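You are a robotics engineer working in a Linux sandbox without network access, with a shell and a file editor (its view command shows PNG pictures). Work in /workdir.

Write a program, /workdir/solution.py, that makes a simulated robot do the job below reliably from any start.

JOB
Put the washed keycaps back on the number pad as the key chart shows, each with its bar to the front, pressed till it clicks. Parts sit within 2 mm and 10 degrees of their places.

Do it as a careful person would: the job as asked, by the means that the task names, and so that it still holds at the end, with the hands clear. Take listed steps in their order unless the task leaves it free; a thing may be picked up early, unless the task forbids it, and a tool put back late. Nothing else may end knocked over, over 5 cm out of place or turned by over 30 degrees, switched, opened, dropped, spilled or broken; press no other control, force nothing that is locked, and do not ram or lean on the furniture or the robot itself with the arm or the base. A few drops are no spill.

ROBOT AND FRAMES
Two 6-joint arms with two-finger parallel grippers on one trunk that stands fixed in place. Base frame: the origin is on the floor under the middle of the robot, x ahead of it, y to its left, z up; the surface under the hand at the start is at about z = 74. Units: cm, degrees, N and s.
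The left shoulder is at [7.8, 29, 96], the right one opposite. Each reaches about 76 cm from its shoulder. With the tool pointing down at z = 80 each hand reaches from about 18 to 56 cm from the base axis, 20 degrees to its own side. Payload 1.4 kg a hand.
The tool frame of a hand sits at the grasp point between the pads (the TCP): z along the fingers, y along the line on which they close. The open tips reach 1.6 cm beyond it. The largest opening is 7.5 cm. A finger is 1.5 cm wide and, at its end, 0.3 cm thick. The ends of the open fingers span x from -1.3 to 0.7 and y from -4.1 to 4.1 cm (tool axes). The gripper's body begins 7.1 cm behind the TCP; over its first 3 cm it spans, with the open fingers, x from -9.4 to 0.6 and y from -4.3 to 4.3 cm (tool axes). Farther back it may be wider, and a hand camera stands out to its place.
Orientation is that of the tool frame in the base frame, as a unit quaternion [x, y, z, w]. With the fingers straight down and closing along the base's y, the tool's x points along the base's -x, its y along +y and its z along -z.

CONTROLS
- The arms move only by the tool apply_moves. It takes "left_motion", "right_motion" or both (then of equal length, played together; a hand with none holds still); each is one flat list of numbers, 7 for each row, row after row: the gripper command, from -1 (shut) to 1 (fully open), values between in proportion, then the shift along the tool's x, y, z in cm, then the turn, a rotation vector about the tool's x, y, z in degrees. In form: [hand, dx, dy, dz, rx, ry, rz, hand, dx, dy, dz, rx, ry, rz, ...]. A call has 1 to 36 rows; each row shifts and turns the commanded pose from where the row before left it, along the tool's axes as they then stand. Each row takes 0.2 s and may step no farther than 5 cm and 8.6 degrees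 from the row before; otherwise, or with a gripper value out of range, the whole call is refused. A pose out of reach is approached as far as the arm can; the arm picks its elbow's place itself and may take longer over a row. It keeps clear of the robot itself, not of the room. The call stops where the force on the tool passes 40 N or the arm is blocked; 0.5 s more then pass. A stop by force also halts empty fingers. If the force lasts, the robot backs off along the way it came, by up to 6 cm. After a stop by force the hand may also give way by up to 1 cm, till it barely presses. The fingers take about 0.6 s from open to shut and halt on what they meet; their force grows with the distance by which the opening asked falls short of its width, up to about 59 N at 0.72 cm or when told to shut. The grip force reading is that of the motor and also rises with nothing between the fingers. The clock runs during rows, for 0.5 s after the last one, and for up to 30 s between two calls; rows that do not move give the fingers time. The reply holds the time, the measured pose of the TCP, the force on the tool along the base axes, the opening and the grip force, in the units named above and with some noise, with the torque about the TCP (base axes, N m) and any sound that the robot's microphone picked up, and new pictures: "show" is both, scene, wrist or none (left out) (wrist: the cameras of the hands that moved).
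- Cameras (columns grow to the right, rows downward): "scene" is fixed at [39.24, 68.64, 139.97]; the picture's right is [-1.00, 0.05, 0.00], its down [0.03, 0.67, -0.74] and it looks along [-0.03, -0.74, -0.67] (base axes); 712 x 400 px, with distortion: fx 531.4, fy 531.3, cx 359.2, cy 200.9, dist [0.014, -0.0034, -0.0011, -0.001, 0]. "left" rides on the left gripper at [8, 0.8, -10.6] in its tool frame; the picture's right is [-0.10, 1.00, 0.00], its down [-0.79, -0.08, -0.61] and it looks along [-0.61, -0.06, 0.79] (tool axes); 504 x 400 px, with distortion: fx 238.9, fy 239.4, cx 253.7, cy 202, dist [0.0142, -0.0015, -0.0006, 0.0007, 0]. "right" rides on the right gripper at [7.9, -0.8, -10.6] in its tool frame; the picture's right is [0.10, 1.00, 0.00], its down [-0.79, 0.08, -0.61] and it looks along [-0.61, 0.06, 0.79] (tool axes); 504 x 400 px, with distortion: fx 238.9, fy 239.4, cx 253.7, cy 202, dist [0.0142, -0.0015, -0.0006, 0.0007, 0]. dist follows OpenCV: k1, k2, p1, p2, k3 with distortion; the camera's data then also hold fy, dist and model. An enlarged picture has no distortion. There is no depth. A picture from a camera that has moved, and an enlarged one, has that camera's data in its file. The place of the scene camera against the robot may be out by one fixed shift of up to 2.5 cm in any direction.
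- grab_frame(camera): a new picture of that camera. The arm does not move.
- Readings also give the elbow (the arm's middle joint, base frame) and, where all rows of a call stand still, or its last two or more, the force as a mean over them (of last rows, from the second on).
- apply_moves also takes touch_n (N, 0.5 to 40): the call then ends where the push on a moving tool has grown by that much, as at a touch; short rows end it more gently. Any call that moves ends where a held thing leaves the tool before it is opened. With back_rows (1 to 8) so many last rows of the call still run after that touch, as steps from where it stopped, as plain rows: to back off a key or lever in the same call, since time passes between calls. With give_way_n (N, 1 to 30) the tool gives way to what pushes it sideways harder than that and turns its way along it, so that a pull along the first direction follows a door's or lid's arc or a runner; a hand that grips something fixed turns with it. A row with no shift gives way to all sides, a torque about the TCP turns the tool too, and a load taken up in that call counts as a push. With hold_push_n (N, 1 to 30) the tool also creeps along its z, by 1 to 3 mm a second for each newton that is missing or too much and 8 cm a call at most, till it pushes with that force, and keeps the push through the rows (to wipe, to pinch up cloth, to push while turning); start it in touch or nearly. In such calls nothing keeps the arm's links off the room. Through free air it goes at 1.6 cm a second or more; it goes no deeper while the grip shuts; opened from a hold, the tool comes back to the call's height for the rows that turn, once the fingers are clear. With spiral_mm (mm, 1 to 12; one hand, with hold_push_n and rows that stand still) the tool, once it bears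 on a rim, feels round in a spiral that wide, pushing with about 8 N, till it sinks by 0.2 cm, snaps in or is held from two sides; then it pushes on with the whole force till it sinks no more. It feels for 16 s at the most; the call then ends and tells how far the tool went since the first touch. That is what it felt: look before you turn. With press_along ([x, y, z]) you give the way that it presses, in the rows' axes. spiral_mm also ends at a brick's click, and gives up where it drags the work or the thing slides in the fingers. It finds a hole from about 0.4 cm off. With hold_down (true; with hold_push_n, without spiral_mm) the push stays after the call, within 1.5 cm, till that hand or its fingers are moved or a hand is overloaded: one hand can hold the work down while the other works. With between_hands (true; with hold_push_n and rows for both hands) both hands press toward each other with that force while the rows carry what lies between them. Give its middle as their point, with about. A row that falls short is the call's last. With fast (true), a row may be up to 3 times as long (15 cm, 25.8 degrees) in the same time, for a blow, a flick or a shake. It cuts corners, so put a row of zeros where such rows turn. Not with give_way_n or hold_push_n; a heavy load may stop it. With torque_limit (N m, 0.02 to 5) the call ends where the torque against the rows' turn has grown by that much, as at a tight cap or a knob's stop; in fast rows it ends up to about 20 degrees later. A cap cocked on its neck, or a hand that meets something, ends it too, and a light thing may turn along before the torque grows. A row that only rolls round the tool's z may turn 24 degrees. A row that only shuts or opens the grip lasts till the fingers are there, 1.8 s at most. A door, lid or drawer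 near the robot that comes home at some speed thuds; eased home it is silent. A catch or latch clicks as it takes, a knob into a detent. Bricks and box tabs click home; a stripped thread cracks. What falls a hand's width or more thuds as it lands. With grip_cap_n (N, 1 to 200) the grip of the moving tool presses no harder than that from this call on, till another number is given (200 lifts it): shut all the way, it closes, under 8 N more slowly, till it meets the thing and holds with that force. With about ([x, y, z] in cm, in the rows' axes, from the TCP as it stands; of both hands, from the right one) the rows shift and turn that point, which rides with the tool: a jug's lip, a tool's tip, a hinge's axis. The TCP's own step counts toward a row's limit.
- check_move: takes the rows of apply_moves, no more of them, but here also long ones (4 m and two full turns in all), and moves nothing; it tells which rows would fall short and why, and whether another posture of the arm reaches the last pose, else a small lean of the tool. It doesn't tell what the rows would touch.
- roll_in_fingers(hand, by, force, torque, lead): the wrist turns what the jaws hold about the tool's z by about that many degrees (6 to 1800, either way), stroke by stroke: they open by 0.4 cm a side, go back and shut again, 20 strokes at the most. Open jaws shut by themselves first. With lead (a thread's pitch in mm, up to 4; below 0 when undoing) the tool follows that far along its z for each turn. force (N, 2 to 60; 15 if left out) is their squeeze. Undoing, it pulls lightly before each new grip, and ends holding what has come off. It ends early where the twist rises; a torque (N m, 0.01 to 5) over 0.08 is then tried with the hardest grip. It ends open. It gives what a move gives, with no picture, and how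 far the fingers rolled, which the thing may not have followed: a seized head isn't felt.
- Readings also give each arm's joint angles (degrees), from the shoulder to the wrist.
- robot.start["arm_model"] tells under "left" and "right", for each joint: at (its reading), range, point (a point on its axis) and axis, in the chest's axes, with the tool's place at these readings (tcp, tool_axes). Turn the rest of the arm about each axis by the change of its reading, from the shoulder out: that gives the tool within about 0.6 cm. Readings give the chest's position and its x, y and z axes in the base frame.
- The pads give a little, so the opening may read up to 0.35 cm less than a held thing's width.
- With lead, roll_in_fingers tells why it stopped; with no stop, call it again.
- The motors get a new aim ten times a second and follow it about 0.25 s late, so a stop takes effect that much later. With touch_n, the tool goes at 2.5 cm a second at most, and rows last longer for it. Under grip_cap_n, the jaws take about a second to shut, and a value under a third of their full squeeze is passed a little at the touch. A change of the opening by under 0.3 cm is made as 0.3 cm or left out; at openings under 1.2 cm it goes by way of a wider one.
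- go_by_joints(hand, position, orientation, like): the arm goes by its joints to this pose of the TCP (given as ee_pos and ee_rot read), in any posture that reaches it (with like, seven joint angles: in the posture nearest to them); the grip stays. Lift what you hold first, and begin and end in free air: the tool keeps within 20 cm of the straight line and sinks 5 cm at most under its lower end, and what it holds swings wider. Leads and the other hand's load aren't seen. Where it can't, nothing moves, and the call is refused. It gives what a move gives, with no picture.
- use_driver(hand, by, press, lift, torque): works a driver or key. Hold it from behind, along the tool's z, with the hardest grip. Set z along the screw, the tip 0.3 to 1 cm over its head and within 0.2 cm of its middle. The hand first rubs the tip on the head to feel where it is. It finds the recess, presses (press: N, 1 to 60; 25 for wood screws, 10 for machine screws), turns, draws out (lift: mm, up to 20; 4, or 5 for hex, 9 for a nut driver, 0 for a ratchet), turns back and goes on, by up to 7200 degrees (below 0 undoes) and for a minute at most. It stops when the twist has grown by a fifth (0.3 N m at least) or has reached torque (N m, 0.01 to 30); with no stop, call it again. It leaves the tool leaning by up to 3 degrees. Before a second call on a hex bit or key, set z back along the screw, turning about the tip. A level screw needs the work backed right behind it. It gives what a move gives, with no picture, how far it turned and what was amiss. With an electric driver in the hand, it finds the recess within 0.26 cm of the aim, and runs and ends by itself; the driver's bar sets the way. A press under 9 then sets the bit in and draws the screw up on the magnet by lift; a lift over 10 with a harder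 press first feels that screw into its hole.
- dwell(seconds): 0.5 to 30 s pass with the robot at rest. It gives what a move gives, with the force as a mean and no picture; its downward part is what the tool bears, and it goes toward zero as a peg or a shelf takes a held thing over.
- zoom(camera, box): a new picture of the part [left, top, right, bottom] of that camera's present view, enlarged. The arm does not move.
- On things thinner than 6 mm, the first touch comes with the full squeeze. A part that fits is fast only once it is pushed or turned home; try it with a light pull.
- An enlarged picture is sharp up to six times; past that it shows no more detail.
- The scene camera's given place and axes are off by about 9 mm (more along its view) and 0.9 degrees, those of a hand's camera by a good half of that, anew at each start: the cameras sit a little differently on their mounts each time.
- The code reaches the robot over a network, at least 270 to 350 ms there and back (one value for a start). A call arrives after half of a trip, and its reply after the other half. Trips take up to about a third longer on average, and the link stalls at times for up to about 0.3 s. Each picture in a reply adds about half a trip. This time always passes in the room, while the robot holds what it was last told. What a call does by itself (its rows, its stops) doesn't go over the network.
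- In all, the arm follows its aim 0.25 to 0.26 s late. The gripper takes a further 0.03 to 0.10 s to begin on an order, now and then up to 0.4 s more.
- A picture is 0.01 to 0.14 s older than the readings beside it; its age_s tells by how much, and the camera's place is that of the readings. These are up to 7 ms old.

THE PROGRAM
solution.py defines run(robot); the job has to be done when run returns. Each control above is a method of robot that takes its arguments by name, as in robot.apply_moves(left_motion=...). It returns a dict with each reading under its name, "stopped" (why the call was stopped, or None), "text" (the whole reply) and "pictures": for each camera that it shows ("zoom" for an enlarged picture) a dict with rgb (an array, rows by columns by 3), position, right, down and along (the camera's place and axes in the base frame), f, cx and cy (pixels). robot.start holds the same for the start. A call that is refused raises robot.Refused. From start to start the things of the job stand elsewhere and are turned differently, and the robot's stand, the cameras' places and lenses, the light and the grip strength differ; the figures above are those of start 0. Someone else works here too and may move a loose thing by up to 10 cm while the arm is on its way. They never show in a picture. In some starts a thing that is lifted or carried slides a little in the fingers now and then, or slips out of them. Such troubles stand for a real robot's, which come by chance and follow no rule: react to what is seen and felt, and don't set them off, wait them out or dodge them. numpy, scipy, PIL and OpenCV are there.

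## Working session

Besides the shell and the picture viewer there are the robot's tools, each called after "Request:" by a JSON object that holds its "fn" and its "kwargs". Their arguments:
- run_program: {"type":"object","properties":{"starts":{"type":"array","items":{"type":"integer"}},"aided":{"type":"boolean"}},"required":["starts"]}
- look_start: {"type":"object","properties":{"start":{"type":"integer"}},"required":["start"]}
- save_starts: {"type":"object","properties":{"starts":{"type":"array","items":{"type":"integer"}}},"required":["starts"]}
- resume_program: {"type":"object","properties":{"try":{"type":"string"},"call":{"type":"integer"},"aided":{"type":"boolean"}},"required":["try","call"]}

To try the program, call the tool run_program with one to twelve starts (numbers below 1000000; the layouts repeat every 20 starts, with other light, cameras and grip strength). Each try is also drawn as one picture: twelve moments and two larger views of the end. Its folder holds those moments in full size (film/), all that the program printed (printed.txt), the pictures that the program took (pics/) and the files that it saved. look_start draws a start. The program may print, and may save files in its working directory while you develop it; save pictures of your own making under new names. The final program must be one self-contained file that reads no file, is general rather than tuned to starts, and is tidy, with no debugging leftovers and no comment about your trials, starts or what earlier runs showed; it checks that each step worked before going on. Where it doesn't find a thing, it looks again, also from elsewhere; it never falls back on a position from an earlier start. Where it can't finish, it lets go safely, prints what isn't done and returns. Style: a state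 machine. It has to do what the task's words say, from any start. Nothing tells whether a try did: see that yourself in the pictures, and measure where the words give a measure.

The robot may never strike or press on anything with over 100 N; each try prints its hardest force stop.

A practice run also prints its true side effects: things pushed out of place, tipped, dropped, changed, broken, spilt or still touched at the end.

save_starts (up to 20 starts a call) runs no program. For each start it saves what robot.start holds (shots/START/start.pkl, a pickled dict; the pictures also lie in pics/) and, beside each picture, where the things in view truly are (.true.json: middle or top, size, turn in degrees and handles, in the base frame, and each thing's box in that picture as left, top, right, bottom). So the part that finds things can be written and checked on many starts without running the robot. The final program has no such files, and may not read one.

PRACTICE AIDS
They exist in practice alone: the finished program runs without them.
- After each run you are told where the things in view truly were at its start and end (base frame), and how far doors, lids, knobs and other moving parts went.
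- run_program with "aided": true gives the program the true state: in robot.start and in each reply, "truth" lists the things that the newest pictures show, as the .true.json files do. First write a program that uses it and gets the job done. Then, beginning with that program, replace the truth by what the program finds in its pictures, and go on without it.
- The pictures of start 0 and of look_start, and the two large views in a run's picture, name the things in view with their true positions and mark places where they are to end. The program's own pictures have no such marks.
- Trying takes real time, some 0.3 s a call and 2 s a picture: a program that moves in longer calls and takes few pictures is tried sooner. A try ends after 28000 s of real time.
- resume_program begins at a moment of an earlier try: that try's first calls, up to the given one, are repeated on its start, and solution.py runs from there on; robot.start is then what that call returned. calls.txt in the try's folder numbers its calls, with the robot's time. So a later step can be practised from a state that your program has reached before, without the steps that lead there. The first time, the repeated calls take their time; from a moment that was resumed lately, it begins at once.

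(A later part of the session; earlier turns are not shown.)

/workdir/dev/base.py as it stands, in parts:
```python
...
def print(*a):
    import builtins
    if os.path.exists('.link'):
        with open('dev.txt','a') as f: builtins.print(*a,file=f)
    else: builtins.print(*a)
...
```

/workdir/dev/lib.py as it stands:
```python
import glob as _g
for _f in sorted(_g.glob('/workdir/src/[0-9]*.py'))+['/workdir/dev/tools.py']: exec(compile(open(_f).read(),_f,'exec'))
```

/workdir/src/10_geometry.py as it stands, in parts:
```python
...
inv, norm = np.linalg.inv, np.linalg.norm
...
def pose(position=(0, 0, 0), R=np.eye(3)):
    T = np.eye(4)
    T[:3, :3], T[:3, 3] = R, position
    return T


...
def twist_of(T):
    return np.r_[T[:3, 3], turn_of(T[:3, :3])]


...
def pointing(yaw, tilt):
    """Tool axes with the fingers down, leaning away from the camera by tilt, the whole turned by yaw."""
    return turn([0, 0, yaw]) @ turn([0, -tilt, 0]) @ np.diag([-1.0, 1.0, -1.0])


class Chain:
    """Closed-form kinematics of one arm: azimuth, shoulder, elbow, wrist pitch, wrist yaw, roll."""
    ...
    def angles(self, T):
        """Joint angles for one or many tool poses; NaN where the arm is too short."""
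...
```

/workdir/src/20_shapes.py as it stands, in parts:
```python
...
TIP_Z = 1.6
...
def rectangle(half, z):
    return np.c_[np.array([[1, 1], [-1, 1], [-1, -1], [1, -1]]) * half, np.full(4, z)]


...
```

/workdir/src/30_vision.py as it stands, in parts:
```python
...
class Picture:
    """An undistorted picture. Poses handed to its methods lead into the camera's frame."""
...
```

View /workdir/v/m.png

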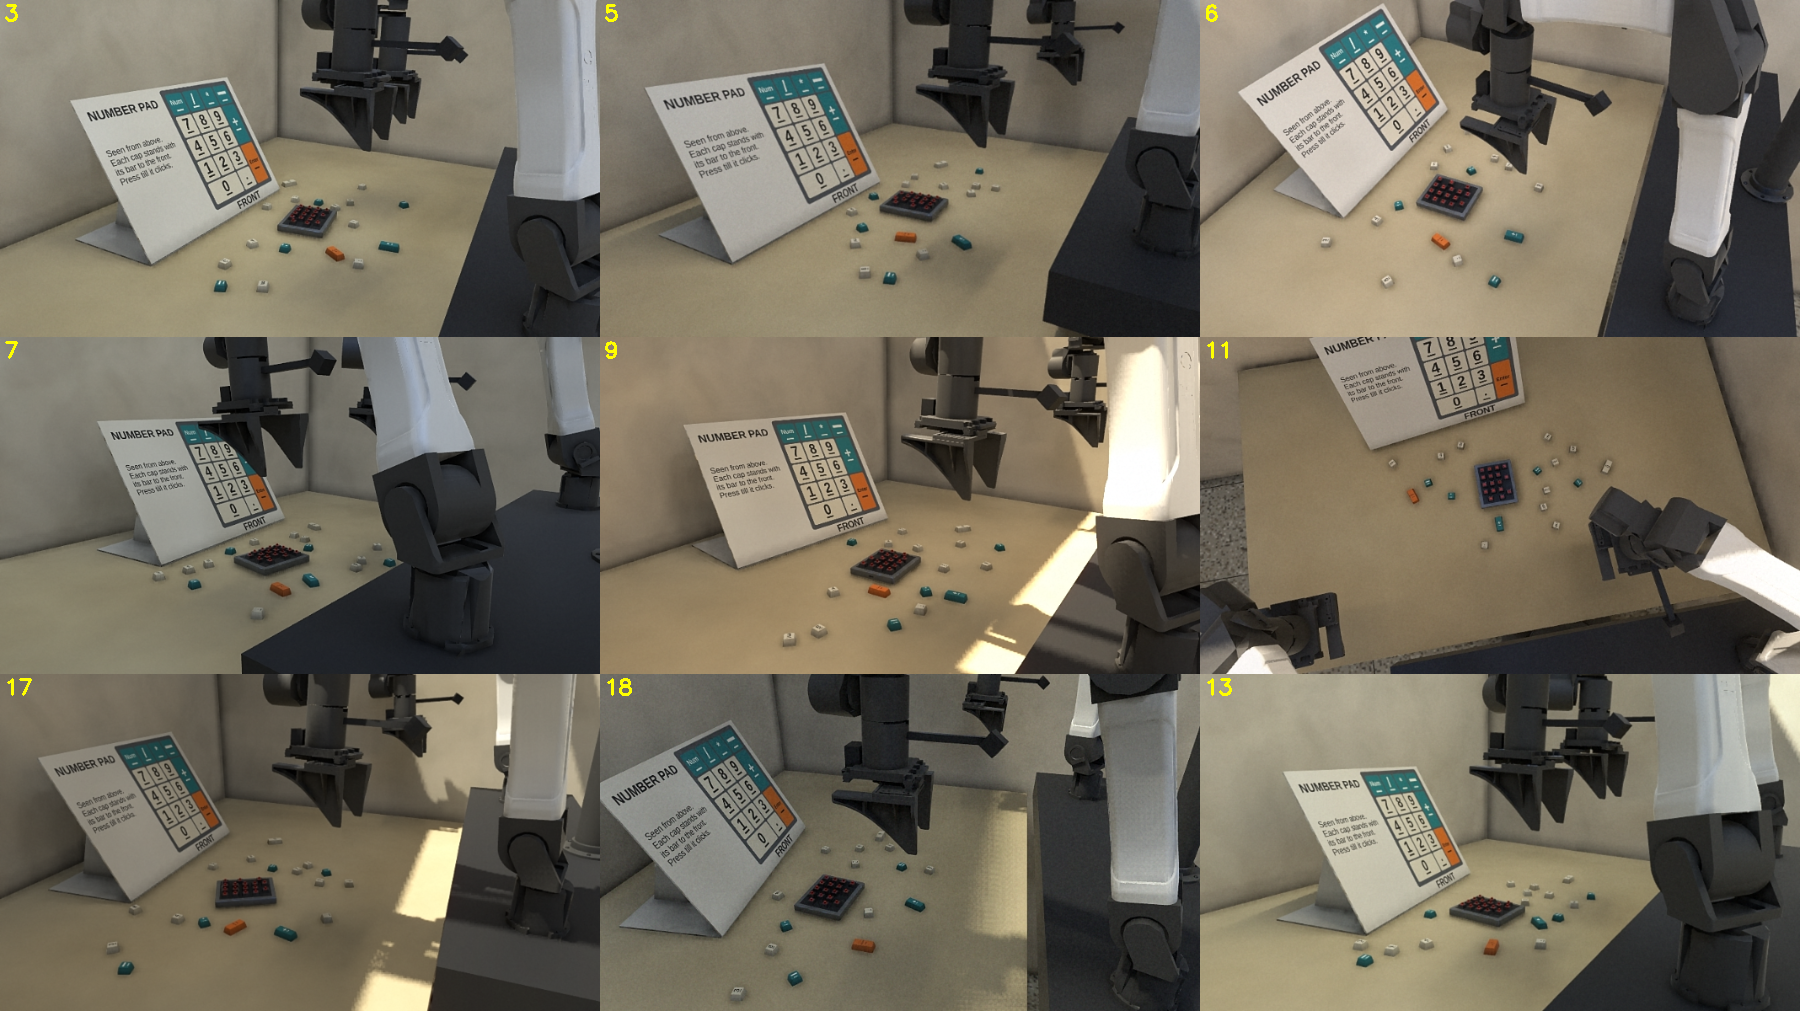

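```bash
cd /workdir; cat > src/40_arm.py <<'E'


# ---------------------------------------------------------------- the arms

TABLE_Z, FEET = 74.0, 0.2
OPEN, GRIP_FORCE = 7.5, 30
STIFFNESS = np.radians([80, 80, 80, 10, 10, 10])  # N m for each degree that a joint is off its aim
FRICTION = np.array([0.28, 1.0, 0.6, 0.55, 0.5, 0.45])  # degrees by which a moving joint trails its aim
TIPS = rectangle([0.6, 1.5], TIP_Z)
LENS = np.array([8.0, 0.0, -10.6])


class Arm:
    """One arm, steered in joint angles. q is what the motors read; q + offset is where the links are."""

    def __init__(self, robot, hand):
        self.robot, self.hand, self.side = robot, hand, 1 if hand == 'left' else -1
        self.chain = Chain(robot.start, hand)
        self.offset, self.lag = np.zeros(6), FRICTION.copy()
        self.read(robot.start)
        self.aim, self.grip, self.parked = self.q, 1.0, False
        self.wide = Picture(robot.start['pictures'][hand])
        self.given_mount = self.mount = inv(self.chain.tool(self.q)) @ self.wide.place

    def read(self, reply):
        name = self.hand
        self.q = self.chain.angles(pose(reply[name + '_ee_pos'], Rotation.from_quat(reply[name + '_ee_rot']).as_matrix()))
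        self.opening, self.text = reply[name + '_opening'], reply.get('text', '')
        self.stopped, self.force = reply.get('stopped'), np.array(reply[name + '_force'])

    @property
    def tool(self):
        return self.chain.tool(self.q + self.offset)

    @property
    def camera(self):
        return self.tool @ self.mount

    def joints(self, T):
        return self.chain.angles(T) - self.offset

    def room(self, T):
        """Degrees that one or many tool poses leave to the nearest joint limit or the stretched elbow."""
        q = self.joints(T)
        low, high = self.chain.limits.T
        spare = np.minimum(np.minimum(q - low, high - q).min(-1) * 3, q[..., 2] + min(self.offset[2], 0))
        return np.nan_to_num(spare, nan=-90)

    def send(self, path, **options):
        """Play joint aims as rows; a number among them is a new gripper command. True if nothing stopped it."""
        rows = []
        for item in path:
            if np.ndim(item) == 0:
                self.grip, item = float(item), self.aim
            for q in self.between(rows[-1][1] if rows else self.aim, item):
                rows.append((self.grip, q))
            self.aim = item if False else self.aim
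        return rows

    def between(self, a, b):
        """Joint aims from a to b, in steps that fit a row."""
        for count in range(1, 200):
            steps = [a + (b - a) * k / count for k in range(count + 1)]
            tools = [self.chain.tool(q) for q in steps]
            moves = np.array([twist_of(inv(A) @ B) for A, B in zip(tools, tools[1:])])
            if norm(moves[:, :3], axis=1).max() < 4.8 and norm(moves[:, 3:], axis=1).max() < 8.4:
                return steps[1:]
E
python3 - <<'E'
exec(open('/workdir/dev/lib.py').read())
st=pickle.load(open('shots/0/start.pkl','rb'))
for h in ('left','right'):
    c=Chain(st,h);print(c.limits.T,c.links,c.shoulder,c.base,c.wrist)
print(st['text'][:1500] if 'text' in st else st.keys())
import time;t=time.time();q=c.angles(pose([40,-10,80],pointing(0,10)))
for i in range(100):c.tool(q)
print((time.time()-t)*10,'ms')
E
```

```text
[[-173.02  -88.01  -11.76  -74.24  -88.   -117.99]
 [ 147.98  117.99  161.24  101.76   88.    118.01]] [26.4  25.22  7.41] [ 2.   95.98] [ 6. 30.] [ -4.4    0.   -16.62]
[[-148.03  -88.02  -11.73  -74.25  -88.   -118.  ]
 [ 172.97  117.98  161.27  101.75   88.    118.  ]] [26.4  25.23  7.39] [ 2.   95.98] [  5.98 -30.  ] [ -4.4   -0.01 -16.63]
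clock: 0.0
left_ee_pos: [30.02, 14.37, 101.03]
left_ee_rot: [0.003, 1.0, -0.01, 0.002]
left_force: [-0.6, -0.1, -0.2]
left_torque: [-0.02, 0.0, -0.03]
left_opening: 7.5
left_grasp_force: 0.0
left_joint angles: [28.4, 11.1, 0.0, 85.5, 82.6, 89.2, 28.0]
left_elbow: [12.22, 26.59, 121.91]
right_ee_pos: [31.75, -10.68, 95.95]
right_ee_rot: [-0.002, 1.0, 0.002, 0.007]
right_force: [-0.1, -0.3, -0.8]
right_torque: [-0.02, 0.0, -0.01]
right_opening: 7.5
right_grasp_force: 0.0
right_joint angles: [32.8, 18.4, 0.0, 87.7, 73.1, 90.2, 32.6]
right_elbow: [14.71, -24.41, 121.09]
chest position: [-0.01, -0.0, 95.98]
chest axes: [[1.0, -0.0004, 0.0], [0.0004, 1.0, 0.0], [0.0, 0.0, 1.0]]
0.031697750091552734 ms
```

```bash
cd /workdir; ls; ls src dev runs; wc -l src/* dev/*.py
```

```text
dev
pics
runs
shots
solution.py
src
start0
v
dev:
arm0.py
ba_cap.py
ba_cap2.py
ba_cap3.py
ba_pad.py
ba_rest.py
base.py
build0.sh
capviews.pkl
kin.py
legends.pkl
legends.py
legends_old.pkl
lib.py
mklegends.py
mont.py
tools.py
vis0.py

runs:
002_start0
003_start13
004_start0
005_start0
006_start20
007_start20
008_start0
009_start20
010_start20
011_start20
012_start20
013_start20
014_start20
015_start20

src:
00_head.py
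10_geometry.py
20_shapes.py
25_legends.py
30_vision.py
40_arm.py
    6 src/00_head.py
  115 src/10_geometry.py
  111 src/20_shapes.py
   65 src/25_legends.py
  154 src/30_vision.py
   67 src/40_arm.py
  117 dev/arm0.py
   53 dev/ba_cap.py
   50 dev/ba_cap2.py
   50 dev/ba_cap3.py
   48 dev/ba_pad.py
   23 dev/ba_rest.py
   50 dev/base.py
   51 dev/kin.py
   37 dev/legends.py
    2 dev/lib.py
   14 dev/mklegends.py
   10 dev/mont.py
   23 dev/tools.py
   97 dev/vis0.py
 1143 total
```

```bash
cd /workdir; cat src/00_head.py src/10_geometry.py src/20_shapes.py
```

```text
"""Put the keycaps back on the number pad. Units: cm, degrees, N; poses are 4 x 4 matrices."""
from functools import lru_cache

import cv2
import numpy as np
from scipy.spatial.transform import Rotation


# ---------------------------------------------------------------- geometry

inv, norm = np.linalg.inv, np.linalg.norm
UP = np.array([0.0, 0.0, 1.0])


def turn(degrees):
    return Rotation.from_rotvec(np.radians(degrees)).as_matrix()


def turn_of(R):
    return np.degrees(Rotation.from_matrix(R).as_rotvec())


def pose(position=(0, 0, 0), R=np.eye(3)):
    T = np.eye(4)
    T[:3, :3], T[:3, 3] = R, position
    return T


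def flat_pose(x, y, z, yaw):
    return pose([x, y, z], turn([0, 0, yaw]))


def yaw_of(T):
    return np.degrees(np.arctan2(T[1, 0] - T[0, 1], T[0, 0] + T[1, 1]))


def lean_of(T):
    return np.degrees(np.arccos(np.clip(T[2, 2], -1, 1)))


def wrap(degrees):
    return (degrees + 180) % 360 - 180


def twist(x):
    return pose(x[:3], turn(x[3:6]))


def twist_of(T):
    return np.r_[T[:3, 3], turn_of(T[:3, :3])]


def apply(T, points):
    return np.asarray(points) @ T[:3, :3].T + T[:3, 3]


def shifted(T, step):
    return pose(T[:3, 3] + step, T[:3, :3])


def pointing(yaw, tilt):
    """Tool axes with the fingers down, leaning away from the camera by tilt, the whole turned by yaw."""
    return turn([0, 0, yaw]) @ turn([0, -tilt, 0]) @ np.diag([-1.0, 1.0, -1.0])


class Chain:
    """Closed-form kinematics of one arm: azimuth, shoulder, elbow, wrist pitch, wrist yaw, roll."""

    JOINTS = [0, 1, 3, 4, 5, 6]

    def __init__(self, start, hand):
        model = start['arm_model'][hand]
        origin, axes = np.array(start['chest position']), np.array(start['chest axes']).T
        point = np.array(model['point'])[self.JOINTS] @ axes.T + origin
        axis = np.array(model['axis'])[self.JOINTS] @ axes.T
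        tool = pose(axes @ model['tcp'] + origin,
                    Rotation.from_matrix(axes @ np.array(model['tool_axes']).T).as_matrix())
        wrist = point[5] + axis[5] * ((point[4] - point[5]) @ axis[5])
        ahead = np.cross(axis[1], UP)
        side_view = np.array([[(p - point[0]) @ ahead, p[2]] for p in (*point[1:4], wrist)])
        self.base, self.shoulder = point[0][:2], side_view[0]
        self.links = norm(np.diff(side_view, axis=0), axis=1)
        self.wrist = apply(inv(tool), wrist)
        self.signs = np.sign([axis[0][2], 1, 1, 1, axis[4] @ np.cross(tool[:3, 2], axis[1]), axis[5] @ tool[:3, 2]])
        self.zero = self.angles(tool) - self.signs * np.array(model['at'])[self.JOINTS]
        self.limits = np.sort(np.array(model['range'])[self.JOINTS] * self.signs[:, None] + self.zero[:, None])

    def angles(self, T):
        """Joint angles for one or many tool poses; NaN where the arm is too short."""
        R = T[..., :3, :3]
        w = T[..., :3, 3] + R @ self.wrist
        dx, dy = w[..., 0] - self.base[0], w[..., 1] - self.base[1]
        azimuth = np.arctan2(dy, dx)
        c, s = np.cos(azimuth)[..., None], np.sin(azimuth)[..., None]
        ahead, across = R[..., 0, :] * c + R[..., 1, :] * s, R[..., 1, :] * c - R[..., 0, :] * s
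        yaw = np.arcsin(np.clip(across[..., 2], -1, 1))
        pitch = np.arctan2(ahead[..., 2], R[..., 2, 2]) % (2 * np.pi)
        roll = np.arctan2(across[..., 0], across[..., 1])
        upper, fore, hand = self.links
        r = np.hypot(dx, dy) - self.shoulder[0] - hand * np.sin(pitch)
        h = w[..., 2] - self.shoulder[1] - hand * np.cos(pitch)
        bend = (r * r + h * h - upper ** 2 - fore ** 2) / (2 * upper * fore)
        elbow = np.arccos(np.where(np.abs(bend) <= 1, bend, np.nan))
        shoulder = np.arctan2(r, h) - np.arctan2(fore * np.sin(elbow), upper + fore * np.cos(elbow))
        return np.degrees(np.stack([azimuth, shoulder, elbow, pitch - shoulder - elbow, yaw, roll], -1))

    def tool(self, q):
        lean = np.cumsum(q[1:4])
        r = self.shoulder[0] + np.sin(np.radians(lean)) @ self.links
        h = self.shoulder[1] + np.cos(np.radians(lean)) @ self.links
        R = Rotation.from_euler('ZYX', [q[0], lean[2], -q[4]], degrees=True).as_matrix() @ turn([0, 0, q[5]])
        azimuth = np.radians(q[0])
        wrist = np.array([self.base[0] + r * np.cos(azimuth), self.base[1] + r * np.sin(azimuth), h])
        return pose(wrist - R @ self.wrist, R)

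    def jacobian(self, q, point=(0, 0, 0)):
        """Shift of a point of the tool (cm) and turn (degrees) in base axes, for each degree of each joint."""
        T = self.tool(q)
        moved = [self.tool(q + 0.01 * e) for e in np.eye(6)]
        return np.array([np.r_[apply(U, point) - apply(T, point), turn_of(U[:3, :3] @ T[:3, :3].T)]
                         for U in moved]).T / 0.01


# ---------------------------------------------------------------- what the things look like

# The key chart: column and row (from the back) of each cap's middle.
CHART = {'lock': (0, 0), 'slash': (1, 0), 'star': (2, 0), 'minus': (3, 0),
         'seven': (0, 1), 'eight': (1, 1), 'nine': (2, 1), 'plus': (3, 1.5),
         'four': (0, 2), 'five': (1, 2), 'six': (2, 2),
         'one': (0, 3), 'two': (1, 3), 'three': (2, 3), 'enter': (3, 3.5),
         'zero': (0.5, 4), 'dot': (2, 4)}
TEAL = ('lock', 'slash', 'star', 'minus', 'plus')
PITCH = 1.905
SPOT = {key: np.array([(c - 1.5) * PITCH, (2 - r) * PITCH, 0]) for key, (c, r) in CHART.items()}
EXTRA = {key: np.array([c % 1, r % 1]) * PITCH for key, (c, r) in CHART.items()}
CAP_FOOT, CAP_TOP, CAP_HEIGHT, PRINT_Z = 0.911, 0.701, 1.056, 1.125
PAD_HALF, PLATE_HALF = np.array([4.673, 5.625]), np.array([3.903, 4.854])
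PLATE_Z, SLIDER_Z, STEM_Z = 1.255, 1.85, 2.21
RIM_Z, REST_Z, SEAT_Z = 1.85, 1.616, 1.5  # a cap's foot: on top of its stem, slipped over it, pressed home
TIP_Z = 1.6

ANY, BRIGHT, DARK, RED = range(4)
CHANNEL = np.array([[0, 0, 0], [0.5, 0.3, 0.2], [-0.5, -0.3, -0.2], [1, 0, 0]])


def rectangle(half, z):
    return np.c_[np.array([[1, 1], [-1, 1], [-1, -1], [1, -1]]) * half, np.full(4, z)]


def rounded(half, radius, z):
    arc = np.radians(np.arange(4)[:, None] * 90 + np.arange(4) * 30).ravel()
    return np.repeat(rectangle(np.subtract(half, radius), z), 4, 0) + radius * np.c_[np.cos(arc), np.sin(arc), 0 * arc]


def edge_marks(line, kind, step, closed=True):
    """Marks along an outline that has its inside on the left: rows of point, direction and kind."""
    line = np.vstack([line, line[:1]]) if closed else np.asarray(line)
    sides = np.diff(line, axis=0)
    ends = np.r_[0, np.cumsum(norm(sides, axis=1))]
    count = max(2, int(ends[-1] / step))
    at = (np.arange(count) + 0.5) * ends[-1] / count
    i = np.searchsorted(ends, at) - 1
    along = sides[i] / norm(sides[i], axis=1)[:, None]
    return np.c_[line[i] + along * (at - ends[i])[:, None], along, np.full(count, kind)]


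def moved_marks(T, marks):
    return np.c_[apply(T, marks[:, :3]), marks[:, 3:6] @ T[:3, :3].T, marks[:, 6]]


def frustum(half0, z0, half1, z1):
    """A tapered box as six bounding planes."""
    half0, half1 = np.broadcast_to(half0, 2), np.broadcast_to(half1, 2)
    sx, sy = (half0 - half1) / (z1 - z0)
    return np.array([[1, 0, sx, -half0[0] - sx * z0], [-1, 0, sx, -half0[0] - sx * z0],
                     [0, 1, sy, -half0[1] - sy * z0], [0, -1, sy, -half0[1] - sy * z0],
                     [0, 0, 1, -z1], [0, 0, -1, z0]])


def finger_bodies(opening, margin=0.06):
    """The fingers in the tool frame, as sets of bounding planes."""
    bodies = []
    for side in (1, -1):
        for thick, flare in ((0.31, 0.2), (-0.3, 0.44)):
            bodies.append([[0, -side, 0, opening / 2 - margin],
                           [0, side, flare, -opening / 2 - thick - flare * TIP_Z - margin],
                           [1, 0, 0, -0.6 - margin], [-1, 0, 0.9, -0.54 - 0.9 * TIP_Z - margin],
                           [0, 0, 1, -TIP_Z - margin], [0, 0, -1, -9]])
    return np.array(bodies)


def finger_marks(opening):
    """The outlines of both fingertips as the hand's camera sees them, in the tool frame."""
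    parts = [[(-0.4, 0, 1.55), (0.45, 0, 1.55)], [(0.53, 0.04, 1.55), (0.53, 0.08, 1.55)],
             [(0.56, 0.15, 1.59), (0.56, 0.24, 1.59)], [(0.54, 0.33, 1.45), (0.54, 0.72, -0.6)]]
    marks = []
    for side in (1, -1):
        for part in parts:
            line = (np.array(part) + [0, opening / 2, 0]) * [1, side, 1]
            marks.append(edge_marks(line[::-side], DARK, 0.03 if abs(part[0][1] - 0.1) < 0.08 else 0.1, False))
    return np.vstack(marks)


def legend(key):
    """The outlines of a cap's print, bar included, in cm from the middle of its top."""
    outlines = [np.array(part.split(), float).reshape(-1, 2) / 250 for part in LEGENDS[key].split('|')]
    return outlines + [rectangle([0.3, 0.05], 0)[:, :2] - [0, 0.463]]


@lru_cache(None)
def legend_marks(key):
    kind = BRIGHT if key in TEAL else DARK
    return np.vstack([edge_marks(np.c_[line, np.full(len(line), PRINT_Z)], kind, 0.05) for line in legend(key)])


@lru_cache(None)
def cap_corners(key):
    foot, top = CAP_FOOT + EXTRA[key], CAP_TOP + EXTRA[key]
    return np.vstack([rounded(foot, 0.112, 0), rounded(top + 0.049, 0.156, 0.903), rounded(top, 0.107, CAP_HEIGHT)])


def cap_body(key, margin=0.06):
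    return frustum(CAP_FOOT + EXTRA[key] + margin, -margin, CAP_TOP + EXTRA[key] + margin, CAP_HEIGHT + margin)


PAD_CORNERS = np.vstack([rounded(PAD_HALF, 0.19, 0), rounded(PAD_HALF, 0.19, 1.09), rounded(PAD_HALF - 0.136, 0.05, 1.226)])
PLATE_MARKS = edge_marks(rectangle(PLATE_HALF, PLATE_Z), DARK, 0.15)
CROSS = np.vstack([np.array([[0.206, 0.071, STEM_Z], [0.071, 0.071, STEM_Z], [0.071, 0.206, STEM_Z]])
                   @ turn([0, 0, -90 * k]) for k in range(4)])
SWITCH_MARKS = np.vstack([edge_marks(rectangle([0.349, 0.269], SLIDER_Z), RED, 0.1), edge_marks(CROSS, RED, 0.137),
                          edge_marks(rectangle(0.522, SLIDER_Z - 0.01), BRIGHT, 0.26)])
SWITCH_BODIES = np.array([frustum(0.76, PLATE_Z - 0.1, 0.58, SLIDER_Z - 0.03), frustum(0.25, SLIDER_Z - 0.1, 0.25, STEM_Z - 0.01)])
```

```bash
cd /workdir; cat src/30_vision.py; cat src/40_arm.py; head -c 1200 src/25_legends.py
```

```text
# ---------------------------------------------------------------- pictures

class Picture:
    """An undistorted picture. Poses handed to its methods lead into the camera's frame."""

    def __init__(self, shot):
        self.f, self.centre = shot['f'], np.array([shot['cx'], shot['cy']])
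        self.matrix = np.array([[self.f, 0, shot['cx']], [0, self.f, shot['cy']], [0, 0, 1]])
        rgb = np.ascontiguousarray(shot['rgb'])
        if shot.get('dist') is not None:
            lens = self.matrix.copy()
            lens[1, 1] = shot.get('fy', self.f)
            rgb = cv2.undistort(rgb, lens, np.array(shot['dist'], float), None, self.matrix)
        self.rgb = rgb.astype(np.float32)
        self.size = np.array(rgb.shape[1::-1])
        axes = np.array([shot['right'], shot['down'], shot['along']]).T
        self.place = pose(shot['position'], Rotation.from_matrix(axes).as_matrix())

    def pixels(self, points):
        return points[..., :2] / np.maximum(points[..., 2:], 0.1) * self.f + self.centre

    def inside(self, uv, border=0):
        return np.all((uv >= border) & (uv <= self.size - 1 - border), -1)

    def on_plane(self, T, uv, z):
        """Where the pixels' rays meet the plane at height z of the frame T."""
        back = inv(T)
        rays = np.concatenate([(uv - self.centre) / self.f, np.ones(uv.shape[:-1] + (1,))], -1) @ back[:3, :3].T
        return back[:3, 3] + rays * (z - back[2, 3]) / np.minimum(rays[..., 2:], -1e-3)

    def colours(self, uv, image=None):
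        uv = uv.astype(np.float32)
        return cv2.remap(self.rgb if image is None else image, uv[..., 0], uv[..., 1], cv2.INTER_CUBIC,
                         borderMode=cv2.BORDER_REPLICATE)

    def outline(self, T, corners, step):
        """Marks along the silhouette of a convex thing."""
        uv = self.pixels(apply(T, corners)).astype(np.float32)
        return edge_marks(corners[cv2.convexHull(uv, clockwise=True, returnPoints=False)[:, 0]], ANY, step)

    def normals(self, T, marks):
        """The marks' pixels, and the directions in the picture that lead to their inner sides."""
        uv = self.pixels(apply(T, marks[:, :3]))
        along = self.pixels(apply(T, marks[:, :3] + 0.01 * marks[:, 3:6])) - uv
        return uv, along[:, ::-1] * [1, -1] / np.maximum(norm(along, axis=1), 1e-9)[:, None]

    def visible(self, T, marks, bodies):
        """The marks that lie in the picture and behind none of the bodies (given in the marks' frame)."""
        marks = marks[self.inside(self.pixels(apply(T, marks[:, :3])), 4)]
        if not len(bodies) or not len(marks):
            return marks
        planes = np.asarray(bodies, np.float32)
        here = planes[..., :3] @ marks[:, :3].T.astype(np.float32) + planes[..., 3:]
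        change = (planes[..., :3] @ inv(T)[:3, 3] + planes[..., 3]).astype(np.float32)[..., None] - here
        cross = -here / np.where(change == 0, 1e-9, change)
        enters, leaves = np.where(change < 0, cross, 0).max(1), np.where(change >= 0, cross, 1).min(1)
        return marks[~(np.maximum(enters, 0) + 1e-4 < np.minimum(leaves, 1)).any(0)]

    def edges(self, uv, normals, kinds, reach):
        """Offset along each normal to the best edge of its kind, its strength, and which side is the brighter."""
        at = np.arange(-reach - 2, reach + 2.01, 0.5)
        line = uv[:, None] + at[:, None] * normals[:, None]
        profile = sum(self.colours(line + (k * normals[:, ::-1] * [1, -1])[:, None]) for k in (-1, 0, 1)) / 3
        slope = profile[:, 4:] - profile[:, :-4] + profile[:, 3:-1] - profile[:, 1:-3]
        s, at = contrast(slope, kinds), at[2:-2]
        peak = (s[:, 1:-1] >= s[:, :-2]) & (s[:, 1:-1] > s[:, 2:])
        rating = np.where(peak, s[:, 1:-1], 0) * np.exp(-0.5 * (at[1:-1] / (0.8 * reach)) ** 2)
        best, rows = rating.argmax(1) + 1, np.arange(len(uv))
        before, top, after = (s[rows, best + k] for k in (-1, 0, 1))
        fine = np.clip(0.5 * (before - after) / np.minimum(before - 2 * top + after, -1e-6), -1, 1)
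        grey = profile.mean(2) + 10
        outer, inner = grey[rows, np.maximum(best - 2, 0)], grey[rows, np.minimum(best + 6, grey.shape[1] - 1)]
        return at[best] + 0.5 * fine, np.where(rating.max(1) > 0, top, 0), np.tanh(3 * (inner - outer) / (inner + outer))

    def slide(self, T, marks, reach):
        """The pose T shifted across the view by up to reach cm to where the marks suit the picture best."""
        if len(marks) < 10:
            return T
        depth = apply(T, marks[:, :3])[:, 2].mean()
        step = max(1, int(round(0.035 * self.f / depth)))
        smooth = cv2.GaussianBlur(np.log(self.rgb + 20), (0, 0), 0.6 * step + 0.3)
        gx, gy = (cv2.Sobel(smooth, -1, *d, scale=step / 4) for d in ((1, 0), (0, 1)))
        marks = marks[np.linspace(0, len(marks) - 1, min(len(marks), 260)).astype(int)]
        uv, normals = self.normals(T, marks)
        count = int(reach * self.f / depth / step) + 1
        span = np.arange(-count, count + 1) * step
        score = np.zeros((len(span), len(span)))
        for (u, v), n, kind in zip(np.round(uv).astype(int), normals.astype(np.float32), marks[:, 6].astype(int)):
            window = np.ix_(np.clip(v + span, 0, self.size[1] - 1), np.clip(u + span, 0, self.size[0] - 1))
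            slope = (gx[window] * n[0] + gy[window] * n[1]).reshape(1, -1, 3)
            score += np.clip(contrast(slope, np.array([kind])), -0.25, 0.25).reshape(score.shape) * (0.5 if kind == ANY else 1)
        row, column = np.unravel_index(score.argmax(), score.shape)
        return shifted(T, np.array([span[column], span[row], 0]) * depth / self.f)

    def fit(self, T, marks_at, prior, spread, reach=0.15):
        """Refine a pose on the picture's edges. Gives the pose, the share of marks met and the covariance."""
        weight = np.diag(1.0 / np.square(spread))
        share, hessian, marks = 0.0, weight, None
        for k, part in enumerate((1, 0.8, 0.6, 0.4, 0.25, 0, 0, 0)):
            if k in (0, 4):
                marks = marks_at(T)
            if len(marks) < 10:
                return T, 0.0, inv(weight)
            uv, normals = self.normals(T, marks)
            X, kinds = apply(T, marks[:, :3]), marks[:, 6].astype(int)
            pixels = max(2.0, np.ceil(part * reach * self.f / X[:, 2].mean()))
            miss, strength, brighter = self.edges(uv, normals, kinds, pixels)
            pull = np.c_[normals, -(normals * X[:, :2]).sum(1) / X[:, 2]] * self.f / X[:, 2:] @ T[:3, :3]
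            J = np.c_[pull, np.radians(np.cross(marks[:, :3], pull)), -brighter]
            sure = np.clip((strength - 4) / 16, 0, 1)
            step = np.zeros(7)
            for _ in range(3):
                w = sure / (1 + np.square((miss - J @ step) / max(0.6, pixels / 4))) ** 2 / 0.5 ** 2
                hessian = J.T @ (J * w[:, None]) + np.pad(weight, (0, 1)) + np.diag([0] * 6 + [20])
                step = np.linalg.solve(hessian, J.T @ (w * miss) + np.r_[weight @ twist_of(inv(T) @ prior), 0])
            T = T @ twist(step)
            met = (np.abs(miss - J @ step) < 1.0) & (strength > 6)
            share = met[kinds != ANY].mean() if np.sum(kinds != ANY) >= 10 else met.mean()
        return T, share, inv(hessian)[:6, :6]


def contrast(slope, kinds):
    """Edge strength from colour slopes (marks by steps by 3): signed by kind, or of any sign and hue."""
    grey = slope.mean(2)
    either = np.sqrt(grey ** 2 + 6 * np.square(slope - grey[..., None]).mean(2))
    return np.where((kinds == ANY)[:, None], either, np.einsum('nkc,nc->nk', slope, CHANNEL[kinds]))


def fit_cap(picture, key, guess, others, spread, search):
    """Fit a cap near a guess. others: bodies in the camera's frame that may hide parts of it."""
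    def marks_at(T):
        marks = np.vstack([legend_marks(key), picture.outline(T, cap_corners(key), 0.06)])
        return picture.visible(T, marks, others @ T)
    start = picture.slide(guess, marks_at(guess), search) if search else guess
    return picture.fit(start, marks_at, guess, spread)


def fit_pad(picture, guess, seated, others, spread, search):
    """Fit the pad near a guess. seated: the caps on it, with their poses in its frame."""
    bare = [pose(SPOT[key]) for key in CHART if key not in seated]
    own = np.array([body @ inv(T) for T in bare for body in SWITCH_BODIES]
                   + [cap_body(key) @ inv(T) for key, T in seated.items()])
    tops = np.array([cap_body(key, -0.01) @ inv(T) for key, T in seated.items()]).reshape(-1, 6, 4)
    fixed = np.vstack([PLATE_MARKS] + [moved_marks(T, SWITCH_MARKS) for T in bare])
    prints = np.vstack([np.zeros((0, 7))] + [moved_marks(T, legend_marks(key)[::2]) for key, T in seated.items()])

    def marks_at(T):
        low = np.vstack([fixed, picture.outline(T, PAD_CORNERS, 0.2)])
        return np.vstack([picture.visible(T, low, np.vstack([own, others @ T])),
                          picture.visible(T, prints, np.vstack([tops, others @ T]))])
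    start = picture.slide(guess, marks_at(guess), search) if search else guess
    return picture.fit(start, marks_at, guess, spread)


# ---------------------------------------------------------------- the arms

TABLE_Z, FEET = 74.0, 0.2
OPEN, GRIP_FORCE = 7.5, 30
STIFFNESS = np.radians([80, 80, 80, 10, 10, 10])  # N m for each degree that a joint is off its aim
FRICTION = np.array([0.28, 1.0, 0.6, 0.55, 0.5, 0.45])  # degrees by which a moving joint trails its aim
TIPS = rectangle([0.6, 1.5], TIP_Z)
LENS = np.array([8.0, 0.0, -10.6])


class Arm:
    """One arm, steered in joint angles. q is what the motors read; q + offset is where the links are."""

    def __init__(self, robot, hand):
        self.robot, self.hand, self.side = robot, hand, 1 if hand == 'left' else -1
        self.chain = Chain(robot.start, hand)
        self.offset, self.lag = np.zeros(6), FRICTION.copy()
        self.read(robot.start)
        self.aim, self.grip, self.parked = self.q, 1.0, False
        self.wide = Picture(robot.start['pictures'][hand])
        self.given_mount = self.mount = inv(self.chain.tool(self.q)) @ self.wide.place

    def read(self, reply):
        name = self.hand
        self.q = self.chain.angles(pose(reply[name + '_ee_pos'], Rotation.from_quat(reply[name + '_ee_rot']).as_matrix()))
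        self.opening, self.text = reply[name + '_opening'], reply.get('text', '')
        self.stopped, self.force = reply.get('stopped'), np.array(reply[name + '_force'])

    @property
    def tool(self):
        return self.chain.tool(self.q + self.offset)

    @property
    def camera(self):
        return self.tool @ self.mount

    def joints(self, T):
        return self.chain.angles(T) - self.offset

    def room(self, T):
        """Degrees that one or many tool poses leave to the nearest joint limit or the stretched elbow."""
        q = self.joints(T)
        low, high = self.chain.limits.T
        spare = np.minimum(np.minimum(q - low, high - q).min(-1) * 3, q[..., 2] + min(self.offset[2], 0))
        return np.nan_to_num(spare, nan=-90)

    def send(self, path, **options):
        """Play joint aims as rows; a number among them is a new gripper command. True if nothing stopped it."""
        rows = []
        for item in path:
            if np.ndim(item) == 0:
                self.grip, item = float(item), self.aim
            for q in self.between(rows[-1][1] if rows else self.aim, item):
                rows.append((self.grip, q))
            self.aim = item if False else self.aim
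        return rows

    def between(self, a, b):
        """Joint aims from a to b, in steps that fit a row."""
        for count in range(1, 200):
            steps = [a + (b - a) * k / count for k in range(count + 1)]
            tools = [self.chain.tool(q) for q in steps]
            moves = np.array([twist_of(inv(A) @ B) for A, B in zip(tools, tools[1:])])
            if norm(moves[:, :3], axis=1).max() < 4.8 and norm(moves[:, 3:], axis=1).max() < 8.4:
                return steps[1:]


# Outlines of the printed symbols (ink on the left), as x y pairs in steps of 0.04 mm.
LEGENDS = {
    'lock': '-40 57 -42 54 -42 16 -41 7 -37 -2 -31 -6 -22 -9 -12 -8 -2 0 4 -8 16 -7 18 -4 17 57 4 58 1 56 -1 14 '
            '-6 7 -14 4 -22 8 -24 16 -25 55 -29 58 | 125 51 120 57 110 59 99 57 90 49 82 56 75 59 64 58 54 51 52 '
            '52 49 58 37 58 35 54 36 -6 49 -8 52 -4 53 33 56 42 62 46 69 44 73 38 74 -4 76 -7 87 -8 90 -6 92 37 '
            '95 42 101 46 108 44 111 38 113 -6 116 -8 128 -6 129 -4 128 42 | -130 76 -130 -6 -128 -8 -119 -8 -114 '
            '-5 -114 47 -112 48 -108 44 -79 -7 -75 -8 -59 -7 -58 -4 -58 76 -61 78 -69 78 -74 74 -74 22 -75 20 -80 '
            '26 -109 76 -120 78',
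    'slash': '30 134 5 134 2 130 -35 -63 -33 -66 -8 -66 -4 -62 32 132',
    'star': '6 108 -7 108 -11 106 -11 87 -13 83 -17 82 -30 88 -34 88 -40 76 -40 72 -39 69 -22 65 -20 62 -21 58 '
            '-32 46 -34 42 -30 38 -20 31 -17 31 -14 33 -6 47 -2 50 3 48 14 31 19 32 30 41 30 45 18 58 17 62 20 65 '
            '37 70 38 75 32 88 29 88 15 82 11 83 9 86 10 103',
    'minus': '-122 58 -122 14 -118 9 118 10 121 14 121 57 117 62 -116 62 -120 61',
    'seven': '62 133 -65 133 -69 131 -70 10
```

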